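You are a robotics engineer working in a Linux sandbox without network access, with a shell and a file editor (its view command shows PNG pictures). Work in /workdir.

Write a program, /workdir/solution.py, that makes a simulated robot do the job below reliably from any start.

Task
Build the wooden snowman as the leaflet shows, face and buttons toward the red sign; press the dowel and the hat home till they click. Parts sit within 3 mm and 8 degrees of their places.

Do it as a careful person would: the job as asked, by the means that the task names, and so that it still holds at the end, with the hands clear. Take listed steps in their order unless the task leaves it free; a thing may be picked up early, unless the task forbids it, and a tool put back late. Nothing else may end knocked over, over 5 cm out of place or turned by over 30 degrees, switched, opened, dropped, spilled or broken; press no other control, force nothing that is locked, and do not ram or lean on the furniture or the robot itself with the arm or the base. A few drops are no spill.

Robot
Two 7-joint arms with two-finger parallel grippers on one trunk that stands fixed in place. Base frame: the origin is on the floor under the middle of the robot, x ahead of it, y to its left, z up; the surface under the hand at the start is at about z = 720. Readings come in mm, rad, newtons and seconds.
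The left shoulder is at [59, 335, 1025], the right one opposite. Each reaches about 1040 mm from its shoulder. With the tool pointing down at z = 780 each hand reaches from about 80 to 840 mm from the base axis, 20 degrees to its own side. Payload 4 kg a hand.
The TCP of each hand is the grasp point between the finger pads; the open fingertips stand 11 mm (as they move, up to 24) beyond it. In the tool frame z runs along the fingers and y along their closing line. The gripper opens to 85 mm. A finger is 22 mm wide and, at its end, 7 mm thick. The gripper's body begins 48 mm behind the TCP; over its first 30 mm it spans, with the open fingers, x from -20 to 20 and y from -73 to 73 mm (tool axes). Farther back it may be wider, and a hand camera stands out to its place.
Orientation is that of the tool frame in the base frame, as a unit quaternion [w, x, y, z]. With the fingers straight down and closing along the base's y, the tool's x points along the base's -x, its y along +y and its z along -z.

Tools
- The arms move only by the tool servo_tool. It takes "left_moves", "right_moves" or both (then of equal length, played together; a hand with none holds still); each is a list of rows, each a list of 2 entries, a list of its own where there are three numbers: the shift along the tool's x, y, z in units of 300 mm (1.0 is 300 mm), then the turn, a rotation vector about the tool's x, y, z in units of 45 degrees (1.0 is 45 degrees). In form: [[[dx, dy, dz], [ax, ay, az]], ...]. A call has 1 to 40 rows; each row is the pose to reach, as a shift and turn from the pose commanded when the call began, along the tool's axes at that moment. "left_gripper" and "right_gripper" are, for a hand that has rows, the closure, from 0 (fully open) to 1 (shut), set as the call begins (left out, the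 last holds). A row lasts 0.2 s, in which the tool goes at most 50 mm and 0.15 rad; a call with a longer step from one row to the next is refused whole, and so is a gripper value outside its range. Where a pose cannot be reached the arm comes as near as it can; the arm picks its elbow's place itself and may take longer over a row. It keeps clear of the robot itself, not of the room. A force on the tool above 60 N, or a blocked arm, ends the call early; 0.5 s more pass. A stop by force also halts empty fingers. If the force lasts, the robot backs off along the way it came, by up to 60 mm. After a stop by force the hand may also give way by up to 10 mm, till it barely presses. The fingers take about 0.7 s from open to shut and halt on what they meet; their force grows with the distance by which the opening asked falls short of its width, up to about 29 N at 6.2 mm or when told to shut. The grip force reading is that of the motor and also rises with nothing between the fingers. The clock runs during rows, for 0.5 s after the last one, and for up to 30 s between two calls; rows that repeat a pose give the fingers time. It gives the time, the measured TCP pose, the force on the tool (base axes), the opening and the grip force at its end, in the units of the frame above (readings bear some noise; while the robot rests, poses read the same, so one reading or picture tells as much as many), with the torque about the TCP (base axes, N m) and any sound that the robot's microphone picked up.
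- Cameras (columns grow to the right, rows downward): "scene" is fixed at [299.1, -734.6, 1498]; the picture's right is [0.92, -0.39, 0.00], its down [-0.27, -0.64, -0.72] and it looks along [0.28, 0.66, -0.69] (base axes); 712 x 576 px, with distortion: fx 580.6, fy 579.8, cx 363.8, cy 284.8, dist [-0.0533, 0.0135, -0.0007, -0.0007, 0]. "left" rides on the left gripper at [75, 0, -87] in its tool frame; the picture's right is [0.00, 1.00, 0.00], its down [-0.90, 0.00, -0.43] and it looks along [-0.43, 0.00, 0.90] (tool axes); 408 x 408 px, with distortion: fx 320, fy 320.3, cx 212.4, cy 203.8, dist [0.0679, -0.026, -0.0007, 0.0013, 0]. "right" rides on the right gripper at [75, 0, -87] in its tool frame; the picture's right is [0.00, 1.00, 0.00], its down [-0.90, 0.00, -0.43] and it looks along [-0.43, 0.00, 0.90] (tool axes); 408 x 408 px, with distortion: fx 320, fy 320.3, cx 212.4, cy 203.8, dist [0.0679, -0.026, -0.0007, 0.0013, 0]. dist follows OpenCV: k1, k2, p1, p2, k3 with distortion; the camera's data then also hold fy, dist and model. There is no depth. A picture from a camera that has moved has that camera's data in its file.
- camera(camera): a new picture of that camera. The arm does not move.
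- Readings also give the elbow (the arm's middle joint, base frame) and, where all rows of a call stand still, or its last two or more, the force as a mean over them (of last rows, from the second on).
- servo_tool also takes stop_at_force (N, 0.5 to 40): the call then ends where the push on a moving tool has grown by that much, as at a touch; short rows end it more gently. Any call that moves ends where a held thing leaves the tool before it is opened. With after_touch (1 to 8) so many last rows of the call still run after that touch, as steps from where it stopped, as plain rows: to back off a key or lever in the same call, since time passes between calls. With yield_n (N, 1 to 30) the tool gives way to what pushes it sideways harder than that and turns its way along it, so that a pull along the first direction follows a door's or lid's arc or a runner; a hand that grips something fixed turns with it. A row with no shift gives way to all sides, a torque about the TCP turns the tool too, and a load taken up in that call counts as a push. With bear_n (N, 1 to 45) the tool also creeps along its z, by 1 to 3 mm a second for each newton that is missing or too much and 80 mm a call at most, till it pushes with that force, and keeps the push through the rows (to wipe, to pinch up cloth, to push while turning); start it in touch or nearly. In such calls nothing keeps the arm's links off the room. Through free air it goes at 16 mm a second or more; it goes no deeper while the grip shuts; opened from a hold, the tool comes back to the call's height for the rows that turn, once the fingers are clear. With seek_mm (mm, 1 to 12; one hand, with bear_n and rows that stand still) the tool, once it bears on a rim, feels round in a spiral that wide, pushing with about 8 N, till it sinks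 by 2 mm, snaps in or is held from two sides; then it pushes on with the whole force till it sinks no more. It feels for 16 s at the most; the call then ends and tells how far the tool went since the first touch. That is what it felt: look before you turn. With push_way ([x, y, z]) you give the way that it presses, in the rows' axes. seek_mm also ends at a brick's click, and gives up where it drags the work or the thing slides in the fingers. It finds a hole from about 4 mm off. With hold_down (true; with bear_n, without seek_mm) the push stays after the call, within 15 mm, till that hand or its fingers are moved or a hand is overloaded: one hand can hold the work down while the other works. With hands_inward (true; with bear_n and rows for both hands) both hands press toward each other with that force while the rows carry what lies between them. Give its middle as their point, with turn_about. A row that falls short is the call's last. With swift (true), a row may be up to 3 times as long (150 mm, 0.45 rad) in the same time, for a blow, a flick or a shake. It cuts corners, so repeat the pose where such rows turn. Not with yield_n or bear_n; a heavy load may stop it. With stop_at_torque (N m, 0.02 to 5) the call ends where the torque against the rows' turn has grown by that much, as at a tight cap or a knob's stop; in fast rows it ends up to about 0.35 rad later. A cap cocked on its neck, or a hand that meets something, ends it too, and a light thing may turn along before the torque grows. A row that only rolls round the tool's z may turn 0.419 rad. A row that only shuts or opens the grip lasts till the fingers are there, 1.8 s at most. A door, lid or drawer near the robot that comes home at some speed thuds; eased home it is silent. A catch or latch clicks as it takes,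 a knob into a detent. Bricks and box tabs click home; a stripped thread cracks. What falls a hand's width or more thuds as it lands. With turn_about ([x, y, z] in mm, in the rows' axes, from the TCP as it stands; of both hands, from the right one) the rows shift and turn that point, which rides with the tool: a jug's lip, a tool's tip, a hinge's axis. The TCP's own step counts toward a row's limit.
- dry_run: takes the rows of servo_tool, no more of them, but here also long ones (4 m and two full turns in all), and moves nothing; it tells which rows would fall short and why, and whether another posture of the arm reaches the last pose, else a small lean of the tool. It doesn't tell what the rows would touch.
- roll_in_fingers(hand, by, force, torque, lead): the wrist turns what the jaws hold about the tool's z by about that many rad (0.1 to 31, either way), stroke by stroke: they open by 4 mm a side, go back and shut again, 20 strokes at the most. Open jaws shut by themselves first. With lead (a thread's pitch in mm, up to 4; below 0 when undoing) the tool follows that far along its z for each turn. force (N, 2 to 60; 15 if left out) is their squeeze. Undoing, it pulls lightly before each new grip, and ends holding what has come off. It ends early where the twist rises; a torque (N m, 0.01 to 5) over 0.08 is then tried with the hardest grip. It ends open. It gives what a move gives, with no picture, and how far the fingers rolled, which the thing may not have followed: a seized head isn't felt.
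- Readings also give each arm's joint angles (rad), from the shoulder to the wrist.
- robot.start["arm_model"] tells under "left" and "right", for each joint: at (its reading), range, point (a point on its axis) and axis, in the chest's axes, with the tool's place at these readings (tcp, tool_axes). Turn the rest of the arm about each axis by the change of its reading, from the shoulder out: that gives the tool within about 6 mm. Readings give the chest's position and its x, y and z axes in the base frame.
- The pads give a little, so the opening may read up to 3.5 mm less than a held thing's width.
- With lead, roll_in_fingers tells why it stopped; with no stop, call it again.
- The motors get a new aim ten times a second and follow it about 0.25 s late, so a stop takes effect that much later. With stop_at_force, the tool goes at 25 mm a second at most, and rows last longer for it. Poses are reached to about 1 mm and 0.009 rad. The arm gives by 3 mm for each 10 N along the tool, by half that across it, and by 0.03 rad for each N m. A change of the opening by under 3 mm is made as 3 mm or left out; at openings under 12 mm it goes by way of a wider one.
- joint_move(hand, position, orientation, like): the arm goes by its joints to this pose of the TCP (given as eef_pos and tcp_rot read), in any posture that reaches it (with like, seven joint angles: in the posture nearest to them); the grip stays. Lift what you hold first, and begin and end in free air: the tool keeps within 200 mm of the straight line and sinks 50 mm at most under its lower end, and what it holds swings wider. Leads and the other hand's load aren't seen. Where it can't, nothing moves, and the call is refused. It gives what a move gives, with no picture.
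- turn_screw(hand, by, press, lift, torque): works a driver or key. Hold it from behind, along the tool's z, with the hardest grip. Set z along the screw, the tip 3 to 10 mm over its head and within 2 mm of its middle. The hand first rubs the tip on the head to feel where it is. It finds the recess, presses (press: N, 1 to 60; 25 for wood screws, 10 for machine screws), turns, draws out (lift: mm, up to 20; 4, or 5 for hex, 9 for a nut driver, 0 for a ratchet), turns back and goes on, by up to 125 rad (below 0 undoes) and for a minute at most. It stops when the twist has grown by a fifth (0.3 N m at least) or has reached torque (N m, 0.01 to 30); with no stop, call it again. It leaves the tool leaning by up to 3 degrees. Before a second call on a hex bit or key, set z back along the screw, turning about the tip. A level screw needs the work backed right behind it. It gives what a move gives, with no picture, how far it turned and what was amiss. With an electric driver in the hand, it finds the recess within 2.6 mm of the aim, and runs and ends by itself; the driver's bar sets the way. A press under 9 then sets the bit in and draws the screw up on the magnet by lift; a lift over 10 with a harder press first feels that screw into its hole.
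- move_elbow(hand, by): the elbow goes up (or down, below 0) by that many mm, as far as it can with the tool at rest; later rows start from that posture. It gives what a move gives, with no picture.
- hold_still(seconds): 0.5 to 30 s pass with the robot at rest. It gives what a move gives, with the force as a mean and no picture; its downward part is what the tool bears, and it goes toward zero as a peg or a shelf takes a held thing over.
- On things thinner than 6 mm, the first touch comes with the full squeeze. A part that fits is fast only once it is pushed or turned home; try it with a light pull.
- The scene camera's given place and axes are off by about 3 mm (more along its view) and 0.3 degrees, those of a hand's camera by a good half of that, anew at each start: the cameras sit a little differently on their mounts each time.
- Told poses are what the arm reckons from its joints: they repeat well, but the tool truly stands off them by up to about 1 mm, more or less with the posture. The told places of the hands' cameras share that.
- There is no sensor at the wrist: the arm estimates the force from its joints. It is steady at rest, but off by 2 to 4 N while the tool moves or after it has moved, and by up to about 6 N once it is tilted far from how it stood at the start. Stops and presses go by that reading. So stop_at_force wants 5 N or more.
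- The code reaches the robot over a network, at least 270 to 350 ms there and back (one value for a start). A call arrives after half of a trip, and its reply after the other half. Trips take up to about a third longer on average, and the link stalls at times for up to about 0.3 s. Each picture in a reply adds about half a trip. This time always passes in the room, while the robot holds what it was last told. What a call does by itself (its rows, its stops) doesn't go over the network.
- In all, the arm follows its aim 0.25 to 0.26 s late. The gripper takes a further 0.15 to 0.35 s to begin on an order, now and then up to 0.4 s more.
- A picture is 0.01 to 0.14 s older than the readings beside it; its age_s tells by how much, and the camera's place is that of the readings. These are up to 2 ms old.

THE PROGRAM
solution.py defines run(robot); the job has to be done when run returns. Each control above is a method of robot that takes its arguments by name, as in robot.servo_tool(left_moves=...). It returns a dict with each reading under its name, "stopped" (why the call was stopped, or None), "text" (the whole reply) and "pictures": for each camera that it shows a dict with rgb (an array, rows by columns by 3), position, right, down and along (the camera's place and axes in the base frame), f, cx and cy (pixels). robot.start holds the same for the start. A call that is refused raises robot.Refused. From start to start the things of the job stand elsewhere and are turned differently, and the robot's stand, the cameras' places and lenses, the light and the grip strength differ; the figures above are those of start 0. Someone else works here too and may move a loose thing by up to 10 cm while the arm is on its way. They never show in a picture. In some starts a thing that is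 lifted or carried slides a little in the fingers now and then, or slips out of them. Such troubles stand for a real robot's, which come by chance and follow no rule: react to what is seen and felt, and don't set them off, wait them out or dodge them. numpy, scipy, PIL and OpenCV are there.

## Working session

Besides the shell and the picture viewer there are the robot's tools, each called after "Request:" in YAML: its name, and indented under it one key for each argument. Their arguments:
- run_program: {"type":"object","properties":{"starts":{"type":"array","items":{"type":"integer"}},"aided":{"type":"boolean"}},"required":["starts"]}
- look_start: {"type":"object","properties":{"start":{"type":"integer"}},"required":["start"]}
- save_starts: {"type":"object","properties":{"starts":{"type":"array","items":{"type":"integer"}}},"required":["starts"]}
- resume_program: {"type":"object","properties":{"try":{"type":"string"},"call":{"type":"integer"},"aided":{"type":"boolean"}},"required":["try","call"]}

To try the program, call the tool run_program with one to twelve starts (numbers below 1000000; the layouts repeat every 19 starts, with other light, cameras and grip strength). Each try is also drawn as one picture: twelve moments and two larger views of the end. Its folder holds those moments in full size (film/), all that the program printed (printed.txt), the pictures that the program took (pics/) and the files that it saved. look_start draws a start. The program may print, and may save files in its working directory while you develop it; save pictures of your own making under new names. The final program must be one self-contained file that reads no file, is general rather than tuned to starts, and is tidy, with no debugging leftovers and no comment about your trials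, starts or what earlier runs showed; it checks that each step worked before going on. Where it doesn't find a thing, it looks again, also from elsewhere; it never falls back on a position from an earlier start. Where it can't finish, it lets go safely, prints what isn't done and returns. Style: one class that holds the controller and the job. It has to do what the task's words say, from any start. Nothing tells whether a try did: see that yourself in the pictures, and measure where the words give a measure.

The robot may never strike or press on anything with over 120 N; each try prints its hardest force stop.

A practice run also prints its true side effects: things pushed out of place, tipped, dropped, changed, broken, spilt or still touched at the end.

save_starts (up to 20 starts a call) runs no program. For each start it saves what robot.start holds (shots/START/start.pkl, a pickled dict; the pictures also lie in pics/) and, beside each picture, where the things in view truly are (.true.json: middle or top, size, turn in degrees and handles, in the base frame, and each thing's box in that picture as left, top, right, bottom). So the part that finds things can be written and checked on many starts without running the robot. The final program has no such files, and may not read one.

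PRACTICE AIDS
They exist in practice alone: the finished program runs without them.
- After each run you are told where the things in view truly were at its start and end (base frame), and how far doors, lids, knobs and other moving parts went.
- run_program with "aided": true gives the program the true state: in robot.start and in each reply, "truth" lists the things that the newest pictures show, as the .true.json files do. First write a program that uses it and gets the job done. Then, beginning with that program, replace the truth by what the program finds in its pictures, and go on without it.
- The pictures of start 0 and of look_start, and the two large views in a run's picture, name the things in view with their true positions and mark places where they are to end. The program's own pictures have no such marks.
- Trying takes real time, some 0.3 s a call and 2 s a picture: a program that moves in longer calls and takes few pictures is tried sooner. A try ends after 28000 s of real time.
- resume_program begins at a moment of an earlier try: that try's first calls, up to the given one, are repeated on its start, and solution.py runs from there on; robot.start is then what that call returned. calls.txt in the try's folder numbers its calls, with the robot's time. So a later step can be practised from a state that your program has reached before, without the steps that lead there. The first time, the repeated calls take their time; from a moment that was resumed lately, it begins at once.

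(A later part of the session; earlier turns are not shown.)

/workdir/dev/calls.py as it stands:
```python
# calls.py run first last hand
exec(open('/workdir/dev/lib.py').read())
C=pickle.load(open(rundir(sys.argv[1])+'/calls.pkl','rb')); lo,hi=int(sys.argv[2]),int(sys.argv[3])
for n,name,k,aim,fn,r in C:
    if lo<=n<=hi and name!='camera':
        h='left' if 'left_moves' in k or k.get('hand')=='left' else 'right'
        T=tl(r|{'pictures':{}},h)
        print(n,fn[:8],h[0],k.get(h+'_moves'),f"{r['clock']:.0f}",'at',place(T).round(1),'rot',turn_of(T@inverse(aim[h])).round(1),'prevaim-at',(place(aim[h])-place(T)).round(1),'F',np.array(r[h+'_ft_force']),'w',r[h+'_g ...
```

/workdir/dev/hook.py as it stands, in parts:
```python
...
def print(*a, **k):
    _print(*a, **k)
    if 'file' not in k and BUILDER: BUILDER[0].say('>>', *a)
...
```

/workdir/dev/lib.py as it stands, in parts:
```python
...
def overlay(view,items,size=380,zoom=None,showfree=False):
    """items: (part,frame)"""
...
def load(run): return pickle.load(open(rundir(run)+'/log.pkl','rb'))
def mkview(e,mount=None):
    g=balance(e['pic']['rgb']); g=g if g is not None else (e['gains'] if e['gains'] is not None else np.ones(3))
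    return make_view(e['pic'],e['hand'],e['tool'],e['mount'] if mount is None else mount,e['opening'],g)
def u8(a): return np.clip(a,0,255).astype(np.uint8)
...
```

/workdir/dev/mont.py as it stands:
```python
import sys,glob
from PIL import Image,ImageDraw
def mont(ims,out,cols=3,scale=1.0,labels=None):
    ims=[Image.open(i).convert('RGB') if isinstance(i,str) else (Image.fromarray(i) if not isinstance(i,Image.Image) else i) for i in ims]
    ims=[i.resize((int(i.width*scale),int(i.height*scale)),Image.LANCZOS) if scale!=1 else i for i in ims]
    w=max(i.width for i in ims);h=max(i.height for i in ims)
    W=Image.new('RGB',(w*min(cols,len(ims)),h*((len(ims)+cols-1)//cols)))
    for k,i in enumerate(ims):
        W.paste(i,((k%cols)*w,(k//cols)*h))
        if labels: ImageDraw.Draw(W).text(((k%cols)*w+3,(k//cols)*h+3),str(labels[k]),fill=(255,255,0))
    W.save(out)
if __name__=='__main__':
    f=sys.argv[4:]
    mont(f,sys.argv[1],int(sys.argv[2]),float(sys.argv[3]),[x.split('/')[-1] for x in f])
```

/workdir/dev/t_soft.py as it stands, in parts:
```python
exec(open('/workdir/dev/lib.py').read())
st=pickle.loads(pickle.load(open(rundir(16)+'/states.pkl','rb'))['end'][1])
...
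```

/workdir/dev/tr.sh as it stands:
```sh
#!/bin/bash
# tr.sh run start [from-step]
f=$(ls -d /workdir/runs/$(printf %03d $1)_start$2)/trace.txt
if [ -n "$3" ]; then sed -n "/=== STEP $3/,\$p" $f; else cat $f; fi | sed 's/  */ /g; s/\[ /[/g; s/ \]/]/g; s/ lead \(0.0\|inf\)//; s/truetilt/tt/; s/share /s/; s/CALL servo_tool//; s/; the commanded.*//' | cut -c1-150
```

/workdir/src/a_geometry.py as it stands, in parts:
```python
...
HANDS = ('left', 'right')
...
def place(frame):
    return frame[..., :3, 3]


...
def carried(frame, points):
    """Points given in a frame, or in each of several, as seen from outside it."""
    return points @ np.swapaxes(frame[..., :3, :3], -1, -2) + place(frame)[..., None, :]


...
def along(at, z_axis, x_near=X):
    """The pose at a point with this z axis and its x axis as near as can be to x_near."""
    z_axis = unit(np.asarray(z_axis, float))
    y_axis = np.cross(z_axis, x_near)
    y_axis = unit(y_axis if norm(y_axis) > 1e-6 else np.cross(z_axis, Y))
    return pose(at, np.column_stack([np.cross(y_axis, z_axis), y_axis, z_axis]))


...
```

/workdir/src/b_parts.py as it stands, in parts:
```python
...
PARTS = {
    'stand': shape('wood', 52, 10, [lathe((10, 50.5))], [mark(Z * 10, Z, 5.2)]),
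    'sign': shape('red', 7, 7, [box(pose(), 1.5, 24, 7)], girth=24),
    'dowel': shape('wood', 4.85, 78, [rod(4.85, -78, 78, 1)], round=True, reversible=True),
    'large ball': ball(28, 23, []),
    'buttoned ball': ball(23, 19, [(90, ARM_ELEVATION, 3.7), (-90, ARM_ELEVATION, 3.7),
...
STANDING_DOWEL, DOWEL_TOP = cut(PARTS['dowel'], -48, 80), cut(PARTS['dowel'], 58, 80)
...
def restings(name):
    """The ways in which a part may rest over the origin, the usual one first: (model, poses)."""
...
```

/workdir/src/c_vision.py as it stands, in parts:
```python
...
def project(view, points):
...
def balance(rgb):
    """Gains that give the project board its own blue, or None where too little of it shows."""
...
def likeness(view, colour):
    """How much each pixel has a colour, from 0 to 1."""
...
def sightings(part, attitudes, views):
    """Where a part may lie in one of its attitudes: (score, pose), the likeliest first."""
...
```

View /workdir/v/a.png

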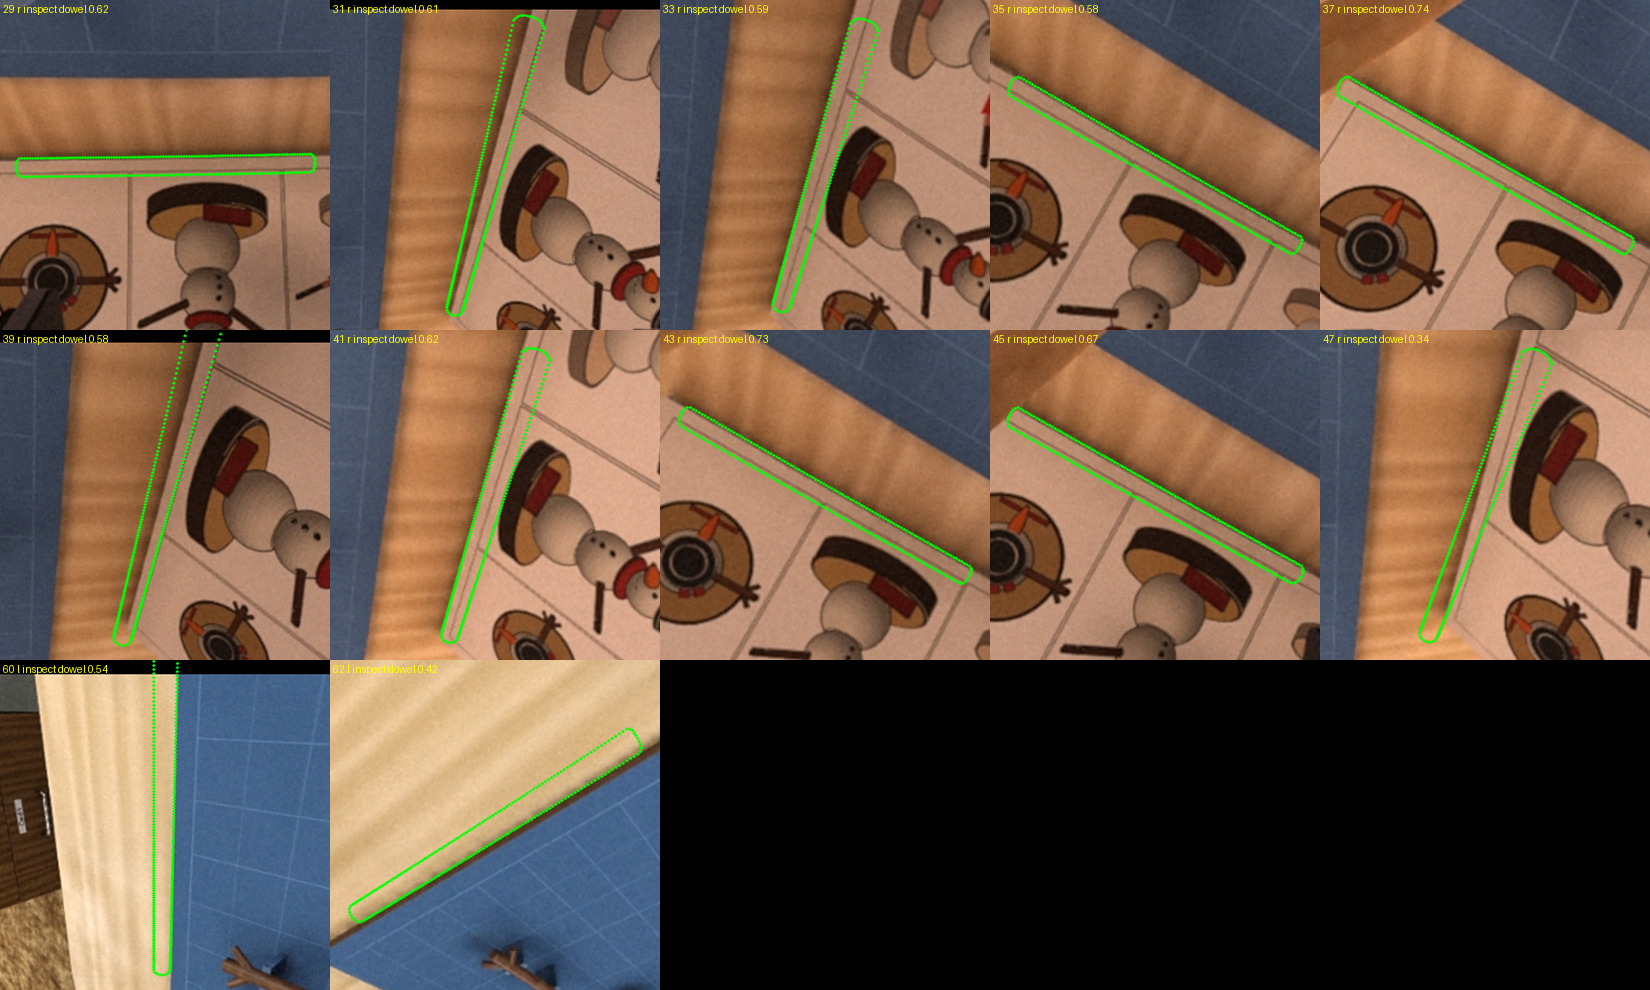

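```bash
cd /workdir && cat > dev/t_s.py <<'E'
exec(open('/workdir/dev/lib.py').read())
L=load('19:1'); V=[mkview(e) for e in L[:4]]
for v in V: print(balance(L[V.index(v) if 0 else 0]['pic']['rgb']))
for m,fr in restings('dowel'):
    print([(round(s,2),place(T).round()) for s,T in sightings(m,fr,V)][:4])
ims=[u8(v.image) for v in V]+[u8(np.repeat(likeness(v,'wood')[...,None],3,2)*255) for v in V]
L=load('19:5')
for e in L:
    if e['n'] in (30,32,34,42):
        v=mkview(e); ims.append(overlay(v,[(STANDING_DOWEL if e['n']<40 else PARTS['dowel'],e['fits'][0][1])],408))
mont(ims,'/workdir/v/a.png',4,1)
E
python dev/t_s.py
```

```text
[1.34 1.23 1.15]
[1.34 1.23 1.15]
[1.34 1.23 1.15]
[1.34 1.23 1.15]
[]
[(0.41, array([ 771., -126.,  731.])), (0.39, array([ 770., -155.,  731.])), (0.36, array([469., 580., 731.])), (0.36, array([ 599., -507.,  731.]))]
```

View /workdir/v/a.png

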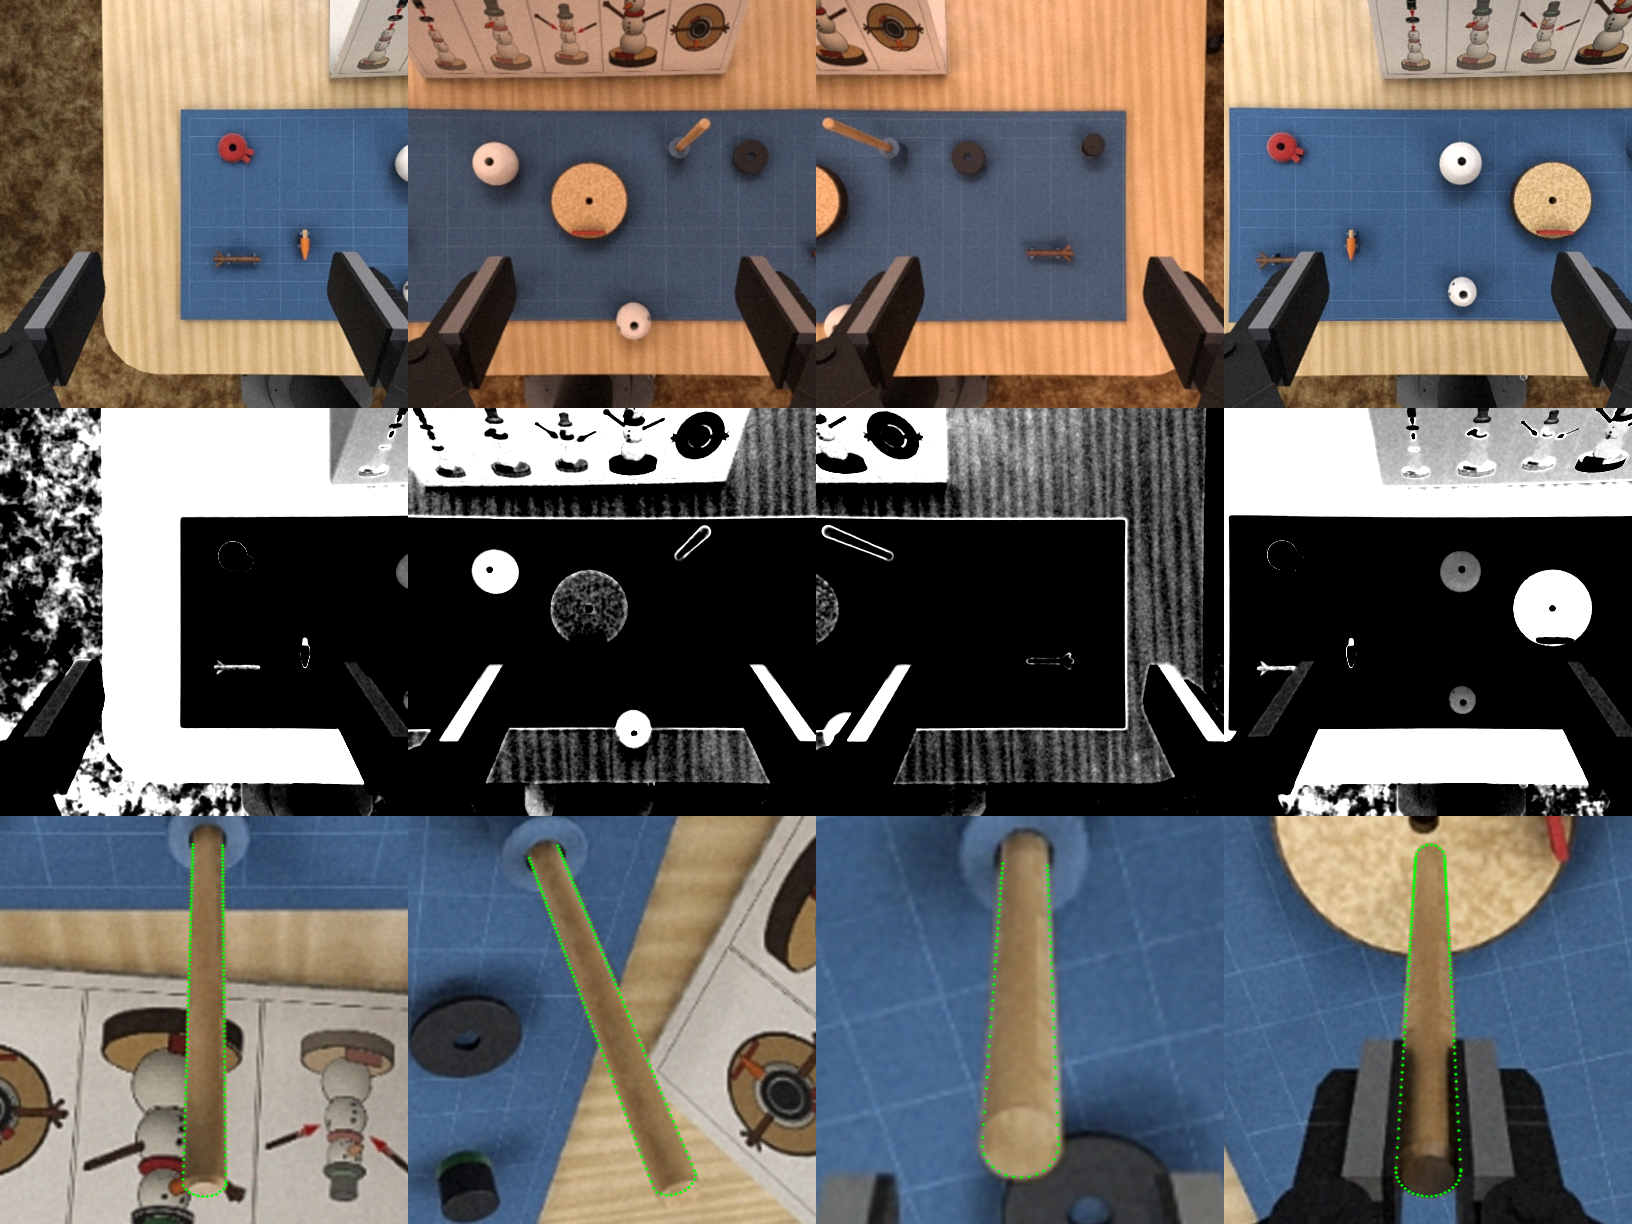

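```bash
cd /workdir && ls shots | tr '\n' ' '; ls shots/$(ls shots | head -1) shots/$(ls shots | head -1)/pics
```

```text
0 1 10 11 12 13 14 15 16 17 18 2 3 4 5 6 7 8 9 shots/0:
pics
start.pkl

shots/0/pics:
000_left.json
000_left.png
000_left.true.json
000_right.json
000_right.png
000_right.true.json
000_scene.json
000_scene.png
000_scene.true.json
```

Request:
save_starts:
  starts: [100,101,102,103,104,105,106,107,108,109,110,111,112,113,114,115,116,117,118,119]

```text
shots/100: start.pkl, pics/000_scene.true.json, pics/000_right.true.json, pics/000_left.true.json
shots/101: start.pkl, pics/000_scene.true.json, pics/000_right.true.json, pics/000_left.true.json
shots/102: start.pkl, pics/000_scene.true.json, pics/000_right.true.json, pics/000_left.true.json
shots/103: start.pkl, pics/000_scene.true.json, pics/000_right.true.json, pics/000_left.true.json
shots/104: start.pkl, pics/000_scene.true.json, pics/000_right.true.json, pics/000_left.true.json
shots/105: start.pkl, pics/000_scene.true.json, pics/000_right.true.json, pics/000_left.true.json
shots/106: start.pkl, pics/000_scene.true.json, pics/000_right.true.json, pics/000_left.true.json
shots/107: start.pkl, pics/000_scene.true.json, pics/000_right.true.json, pics/000_left.true.json
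shots/108: start.pkl, pics/000_scene.true.json, pics/000_right.true.json, pics/000_left.true.json
shots/109: start.pkl, pics/000_scene.true.json, pics/000_right.true.json, pics/000_left.true.json
shots/110: start.pkl, pics/000_scene.true.json, pics/000_right.true.json, pics/000_left.true.json
shots/111: start.pkl, pics/000_scene.true.json, pics/000_right.true.json, pics/000_left.true.json
shots/112: start.pkl, pics/000_scene.true.json, pics/000_right.true.json, pics/000_left.true.json
shots/113: start.pkl, pics/000_scene.true.json, pics/000_right.true.json, pics/000_left.true.json
shots/114: start.pkl, pics/000_scene.true.json, pics/000_right.true.json, pics/000_left.true.json
shots/115: start.pkl, pics/000_scene.true.json, pics/000_right.true.json, pics/000_left.true.json
shots/116: start.pkl, pics/000_scene.true.json, pics/000_right.true.json, pics/000_left.true.json
shots/117: start.pkl, pics/000_scene.true.json, pics/000_right.true.json, pics/000_left.true.json
shots/118: start.pkl, pics/000_scene.true.json, pics/000_right.true.json, pics/000_left.true.json
shots/119: start.pkl, pics/000_scene.true.json, pics/000_right.true.json, pics/000_left.true.json
```

```bash
cd /workdir && cat > dev/t_col.py <<'E'
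exec(open('/workdir/dev/lib.py').read())
ims=[];lab=[]
for s in list(range(0,12))+list(range(100,120)):
    S=pickle.load(open(f'/workdir/shots/{s}/start.pkl','rb'))
    for h in HANDS:
        p=S['pictures'][h]; g=balance(p['rgb'])
        ims.append(cv2.resize(u8(p['rgb']*(1 if len(sys.argv)>1 or g is None else g)),(136,136),interpolation=cv2.INTER_AREA)); lab.append(f'{s}{h[0]}')
mont(ims,'/workdir/v/a.png',12,1,lab)
E
python dev/t_col.py raw; cp v/a.png v/b.png; python dev/t_col.py; python -c "
import cv2,numpy as np
cv2.imwrite('/workdir/v/a.png',np.vstack([cv2.imread('/workdir/v/b.png'),cv2.imread('/workdir/v/a.png')]))"
```

```text
(no output)
```

View /workdir/v/a.png

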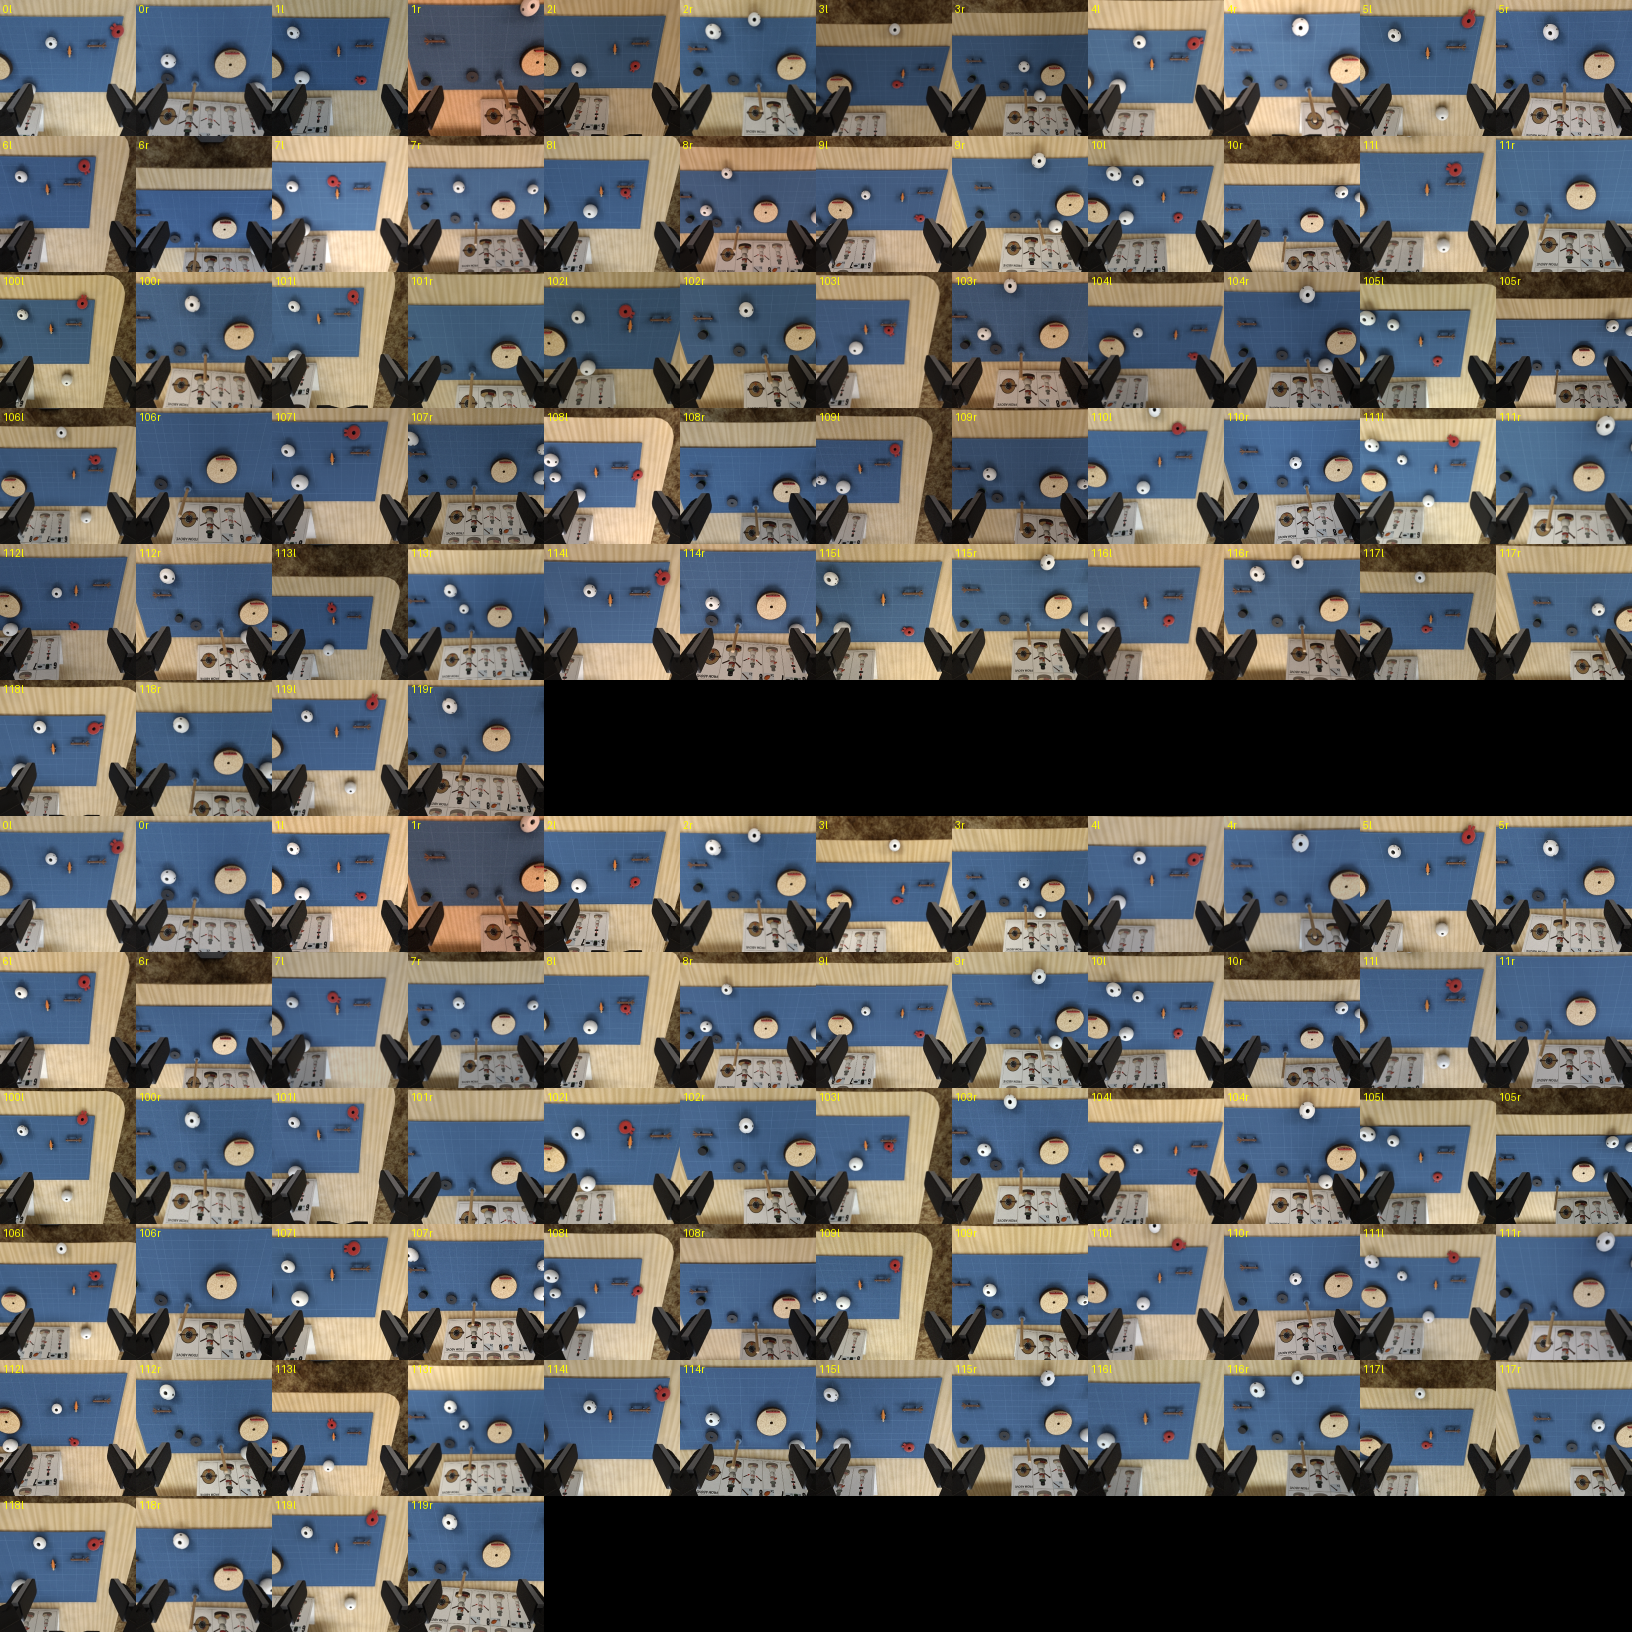

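```bash
cd /workdir && dev/tr.sh 19 8 buttoned; echo; dev/tr.sh 19 3 head; echo; dev/tr.sh 19 2 nose | head -9
```

```text
[130 271s] === STEP buttoned ball
[132 275s] inspect buttoned ball r 1 [585.3 -315.8 744.5] az 57.9 tilt 0.1 s0.94 lead 0.4 err [-0.7 1.2 -0.5] yaw 0.9 tt 0
[134 279s] inspect buttoned ball r 2 [585.3 -315.8 744.4] az 57.5 tilt 0.5 s0.96 lead 1.6 err [-0.7 1.2 -0.6] yaw 0.5 tt 0
[134 279s] PLAN buttoned ball right cost 14 pick az -92 tilt 30 camaz -92 put az 30 tilt 30 camaz 30 [594. -65. 811.] yaw 180 grip [-0. 0. 10.]
[136 285s] take buttoned ball r 1 [585.4 -316.3 745.] az 57.5 tilt 0.0 s0.98 err [-0.6 0.7 -0.] yaw 0.5 tt 0
[142 294s]  stopped in row 7 (right hand): the held thing left the tool
[142 296s] >> buttoned ball: the buttoned ball slipped out of the fingers
[154 327s] inspect buttoned ball r 1 [569. -260.1 744.8] az 59.0 tilt 0.2 s0.95 lead 0.4 err [-1. 1.9 -0.2] yaw -0.0 tt 0
[156 332s] inspect buttoned ball r 2 [569.1 -260.4 745.] az 58.9 tilt 0.3 s0.94 lead 1.6 err [-0.9 1.6 -0.] yaw -0.1 tt 0
[156 332s] PLAN buttoned ball left cost 14 pick az -91 tilt 30 camaz -91 put az 30 tilt 30 camaz 30 [591. -64. 811.] yaw 180 grip [-0. 0. 10.]
[159 343s] take buttoned ball l 1 [570.8 -262.9 745.] az 58.8 tilt 0.0 s0.98 err [0.8 -0.9 0.] yaw -0.2 tt 0
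[165 352s]  stopped in row 5 (left hand): the held thing left the tool
[165 354s] >> buttoned ball: the buttoned ball slipped out of the fingers
[181 397s] inspect buttoned ball r 1 [539. -210.6 749.1] az -130.7 tilt 152.2 s0.67 err [-1. 1.4 0.1] yaw -102.7 tt 44
[183 404s] inspect buttoned ball r 2 [538.7 -210.1 748.5] az 47.6 tilt 156.4 s0.59 lead 0.1 err [-1.3 1.9 -0.5] yaw 75.6 tt 44
[187 416s] inspect buttoned ball r 3 [538.8 -210.2 748.4] az -21.3 tilt 43.6 s0.98 lead 4.0 err [-1.2 1.8 -0.6] yaw 6.7 tt 44
[187 416s] PLAN buttoned ball left cost 26 pick az -85 tilt 15 camaz 67 put az -90 tilt 30 camaz -90 [592. -64. 811.] yaw 180 grip [0. -0. 10.]
[190 427s] take buttoned ball l 1 [540.1 -211.6 748.9] az -21.2 tilt 43.6 s1.00 err [0.1 0.4 -0.1] yaw 6.8 tt 44
[196 436s]  stopped in row 5 (left hand): the held thing left the tool
[196 438s] >> buttoned ball: the buttoned ball slipped out of the fingers
[209 478s] inspect buttoned ball r 1 [563.7 -137.5 748.9] az -17.1 tilt 136.2 s0.95 lead 0.3 err [-1.3 0.5 -0.1] yaw 164.9 tt 136
[211 482s] inspect buttoned ball r 2 [563.9 -137.5 748.8] az -17.3 tilt 136.5 s0.95 lead 1.2 err [-1.1 0.5 -0.2] yaw 164.7 tt 136
[211 482s] PLAN buttoned ball right cost 519 pick az 53 tilt 14 camaz 50 put az 90 tilt 30 camaz -90 [592. -64. 811.] yaw -150 grip [0. -0. 10.]
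[213 487s] take buttoned ball r 1 [563.3 -137.7 749.] az -17.4 tilt 136.5 s0.85 err [-1.7 0.3 -0.] yaw 164.6 tt 136
[220 502s] see_load buttoned ball r 1 [581.5 -51.8 916.4] az -149.3 tilt 179.4 s0.95 err [-0.5 0.2 0.4] yaw 179.7 tt 180
[220 502s] sight stand r 1 [591.6 -65.1 736.] az -179.9 tilt 0.0 s1.00 err [-1.4 -0.1 -0.] yaw 0.1 tt 0
[220 502s] sight dowel r 1 [590.4 -65.9 810.] az 0.2 tilt 1.1 s1.00 err [-2.6 -0.9 0.] yaw 90.2 tt 0
[229 514s] pushed buttoned ball short 0.1 clicks 1
[239 537s] inspect buttoned ball r 1 [590.8 -65.4 811.2] az -148.9 tilt 179.8 s0.95 lead 0.1 err [-2.2 0.6 0.2] yaw -179.9 tt 180
[241 541s] inspect buttoned ball r 2 [591.1 -65.1 810.8] az -148.8 tilt 179.6 s0.92 lead 2.0 err [-1.9 0.9 -0.2] yaw -179.8 tt 180
[241 541s] >> buttoned ball: no hand can get at the buttoned ball
[241 541s] === FAILED buttoned ball
[243 557s] >> Not done: buttoned ball, scarf, head, brim, crown, nose, left twig, right twig

[217 451s] === STEP head
[219 455s] inspect head l 1 [415.5 115.5 736.9] az -18.5 tilt 176.5 s0.91 lead 0.6 err [1.5 0.5 0.9] yaw 179.5 tt 180
[221 459s] inspect head l 2 [414.7 115. 735.9] az -18.1 tilt 177.2 s0.92 lead 2.2 err [0.7 -0. -0.1] yaw 179.9 tt 180
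[221 459s] PLAN head right cost 506 pick az 177 tilt 0 camaz -3 put az 151 tilt 0 camaz -104 [645. -113. 854.] yaw -119 grip [0. 0. 11.1]
[224 472s] take head r 1 [415.3 116.1 736.] az -17.8 tilt 180.0 s0.86 err [1.3 1.1 0.] yaw -179.8 tt 180
[231 485s] see_load head r 1 [644.8 -101.9 934.] az -118.5 tilt 178.3 s0.96 err [0.8 -0.9 -0.] yaw -179.5 tt 180
[231 485s] sight stand r 1 [645.5 -113.9 736.] az -179.2 tilt 0.0 s1.00 err [1.5 0.1 0.] yaw -0.2 tt 0
[231 485s] sight dowel r 1 [646. -112.7 810.] az -0.5 tilt 0.1 s1.00 err [1. 0.3 0.] yaw 148.5 tt 1
[240 497s] pushed head short -0.2 clicks 1
[254 528s] inspect head r 1 [645.3 -115. 853.2] az -119.1 tilt 178.1 s0.90 lead 3.1 err [0.3 -1. -0.8] yaw 179.9 tt 180
[256 534s] inspect head r 2 [645.6 -114.4 853.2] az -119.0 tilt 177.6 s0.88 lead 4.5 err [0.6 -0.4 -0.8] yaw -180.0 tt 180
[256 534s] PLAN head right cost 66 pick az 61 tilt 90 camaz 60 put az 1 tilt 90 camaz 52 [643. -112. 854.] yaw -179 grip [0. -0. 11.1]
[258 540s] take head r 1 [645.1 -113.1 854.] az -119.1 tilt 180.0 s0.97 err [0.1 0.9 -0.] yaw 179.9 tt 180
[263 549s] >> head: there is no free way to the snowman with the head
[270 564s] inspect head r 1 [645.9 -109.9 913.9] az -128.3 tilt 180.0 s0.29 err [1.9 2.1 59.9] yaw 179.7 tt 180
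[302 643s] >> head: cannot see the head
[330 720s] >> head: cannot see the head
[358 797s] >> head: there is no free place to look from
[358 797s] === FAILED head
[360 811s] >> Not done: head, brim, crown, nose, left twig, right twig

[307 628s] === STEP nose
[309 632s] inspect nose l 1 [535.4 204.1 742.6] az -174.2 tilt 91.6 s0.99 err [0.4 -0.9 0.6] yaw 1.0 tt 0
[311 636s] inspect nose l 2 [535.3 203.8 742.2] az 9.6 tilt 89.5 s1.00 err [0.3 -1.2 0.2] yaw -0.2 tt 0
[311 636s] PLAN nose right cost 17 pick az -0 tilt 20 camaz 180 put az -1 tilt 20 camaz 179 [569. -62. 854.] yaw -97 grip [-6.1 0. 22.9]
[315 653s] take nose r 1 [535. 204.8 742.] az -0.3 tilt 90.0 s0.98 err [-0. -0.2 0.] yaw -0.3 tt 0
[321 663s] >> nose: the fingers missed the nose
[324 671s] inspect nose l 1 [535.1 204.2 742.3] az -1.4 tilt 89.8 s0.99 err [0.1 -0.8 0.3] yaw -0.1 tt 0
[326 675s] inspect nose l 2 [535.2 204.1 742.1] az 68.4 tilt 89.8 s0.99 err [0.2 -0.9 0.1] yaw -0.1 tt 0
[326 675s] PLAN nose right cost 17 pick az -0 tilt 20 camaz 180 put az -1 tilt 20 camaz 179 [569. -62. 854.] yaw -97 grip [-6.1 0. 22.9]
```

```bash
cd /workdir && python dev/calls.py 19:8 139 143 | cut -c1-170; python dev/calls.py 19:8 162 166 | cut -c1-170; python dev/calls.py 19:8 193 197 | cut -c1-170; python dev/calls.py 19:8 217 219 | cut -c1-170; echo; python dev/calls.py 19:2 316 321 | cut -c1-170; grep -h "slipped\|left the tool" runs/019*/trace.txt | wc -l; ls runs/019_start8 runs/019_start8/film
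```

```text
139 push r 2 290 at [ 585.9 -311.4  753.9] rot [-0.1 -0.2  0.3] prevaim-at [0.  1.7 3.5] F [ 2.1 -0.3 -1. ] w 62.4 0.0
140 take r 2 292 at [ 585.7 -311.2  754. ] rot [-0.1 -0.2  0.3] prevaim-at [ 0.3 -0.2 -0.2] F [ 1.7 -0.7 -0.9] w 45.1 38.9
141 carry r 4 294 at [ 585.6 -311.5  778.6] rot [-0.1 -0.2  0.3] prevaim-at [  0.4   0.1 -24.8] F [ 1.5  1.3 -0.5] w 45.1 38.9
142 <genexpr r 19 296 at [ 575.7 -228.7  831.9] rot [12.1  6.6 43.5] prevaim-at [ 10.3 -82.7 -53.1] F [ 1.5  0.3 -1.1] w 22.3 0.9
143 <genexpr r 15 301 at [498.1 -57.  827.4] rot [-33.8 -13.   81.8] prevaim-at [  77.6 -171.7    4.5] F [2.  0.1 1. ] w 85.2 0.1
162 push l 2 348 at [ 571.4 -258.2  753.7] rot [ 0.1 -0.1 -0.3] prevaim-at [1.4 1.1 4.1] F [ 1.7  0.  -0.9] w 62.4 0.0
163 take l 2 350 at [ 571.3 -258.3  754.1] rot [ 0.1 -0.1 -0.3] prevaim-at [ 1.5 -0.4  1.1] F [ 1.5 -0.1 -0.9] w 45.1 38.6
164 carry l 4 352 at [ 571.2 -258.3  778.5] rot [ 0.  -0.2 -0.3] prevaim-at [  1.6  -0.4 -23.3] F [-1.2 -0.4  1. ] w 45.1 38.8
165 <genexpr l 26 354 at [ 571.  -258.6  892.7] rot [ 0.2 -0.1 -0.2] prevaim-at [   1.8   -0.1 -112.5] F [1.1 0.3 0.2] w 0.0 17.5
166 <genexpr l 3 356 at [ 571.  -258.3  969.8] rot [0. 0. 0.] prevaim-at [  0.   -0.3 -77.1] F [-0.8  0.7  1.4] w 0.0 28.4
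193 push l 2 432 at [ 539.  -209.2  758.1] rot [ 0.1  0.1 -0.2] prevaim-at [0.6 1.1 4.4] F [-0.8  0.6  2.1] w 61.9 0.1
194 take l 2 434 at [ 539.2 -209.2  758.6] rot [ 0.  -0.  -0.2] prevaim-at [ 0.4  0.1 -0.1] F [-0.9  0.7  2.3] w 45.6 38.2
195 carry l 4 436 at [ 540.  -208.5  784. ] rot [ 0.  -0.  -0.1] prevaim-at [ -0.4  -0.6 -25.5] F [-0.7  0.8  1.2] w 45.6 38.0
196 <genexpr l 30 438 at [ 539.2 -209.   891.1] rot [ 0.  -0.2  0. ] prevaim-at [   0.4   -0.1 -107.6] F [0.7 0.1 0. ] w 0.0 30.9
197 <genexpr l 18 443 at [431.  430.4 998.9] rot [12.9  8.2 51.5] prevaim-at [ 108.2 -639.4 -107.8] F [0.3 1.  0.2] w 0.0 31.4
217 take r 2 494 at [ 562.1 -139.6  759. ] rot [-0.1  0.1  0.2] prevaim-at [ 0.8 -0.5 -0.1] F [ 1.2  0.7 -1. ] w 45.1 37.9
218 carry r 4 496 at [ 561.5 -139.8  783.7] rot [-0.1  0.1  0.2] prevaim-at [  1.4  -0.3 -24.8] F [ 0.8  0.6 -0.8] w 45.1 37.5
219 <genexpr r 28 502 at [581.4 -57.1 925.2] rot [  17.8   52.8 -130.7] prevaim-at [ -18.5  -83.  -141.3] F [ 0.   0.7 -1.2] w 45.1 38.9

316 take r 5 655 at [518.5 205.2 770.4] rot [-0.1 -0.2 -0. ] prevaim-at [-13.9  -1.3  38. ] F [-1.4  0.7  2.7] w 26.7 0.1
317 push r 2 656 at [519.4 204.7 765.4] rot [-0.1 -0.2  0. ] prevaim-at [-1.1  0.2  4.5] F [-2.3  0.3  2.4] w 26.7 0.1
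318 push r 2 658 at [521.3 205.1 760.8] rot [-0.1 -0.2  0. ] prevaim-at [-1.6 -0.5  4.3] F [-1.8  0.3  3. ] w 26.7 0.0
319 take r 2 660 at [521.4 204.7 761.1] rot [-0.1 -0.2  0. ] prevaim-at [ 0.2 -0.  -0.3] F [-1.6 -1.3  2.6] w 18.0 67.5
320 draw_bac r 2 661 at [521.4 204.7 761.1] rot [-0.1 -0.2  0. ] prevaim-at [ 0.2 -0.  -0.3] F [-1.4  0.3  2.8] w 27.6 0.1
321 draw_bac r 5 663 at [506.  205.2 803.3] rot [-0.1 -0.2  0. ] prevaim-at [ 15.6  -0.5 -42.5] F [-1.9  0.7  3.1] w 27.6 0.1
6
runs/019_start8:
calls.pkl
calls.txt
film
film.png
log.pkl
pics
printed.txt
solution.py
states.pkl
trace.txt

runs/019_start8/film:
00_0s.png
01_45s.png
02_71s.png
03_99s.png
04_127s.png
05_152s.png
06_194s.png
07_231s.png
08_296s.png
09_369s.png
10_448s.png
11_557s.png
```

```bash
cd /workdir && cat > dev/t_s.py <<'E'
exec(open('/workdir/dev/lib.py').read())
ims=[]
for run in ('19:2','19:7'):
  k=0
  for e in load(run):
    if e['fits'] and e['fits'][0][0]=='nose' and k<4:
        v=mkview(e); k+=1; T=e['fits'][0][1]; T=along(place(T),T[:3,2],Z)
        c=project(v,place(T)); z=400/120
        M=np.array([[z,0,200-z*c[0]],[0,z,200-z*c[1]]])
        im=cv2.warpAffine(u8(255*(v.image/255)**0.8),M,(400,400),flags=cv2.INTER_CUBIC)
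        for zz in range(-20,21,5):
            for y in (-9,9):
                u=project(v,carried(T,np.array([[0,y,zz]])))[0]@M[:,:2].T+M[:,2]; cv2.circle(im,tuple(int(x) for x in u),2,(0,255,0) if zz else (255,0,255),-1)
        ims.append(im)
mont(ims,'/workdir/v/a.png',4,1)
E
python dev/t_s.py
```

```text
(no output)
```

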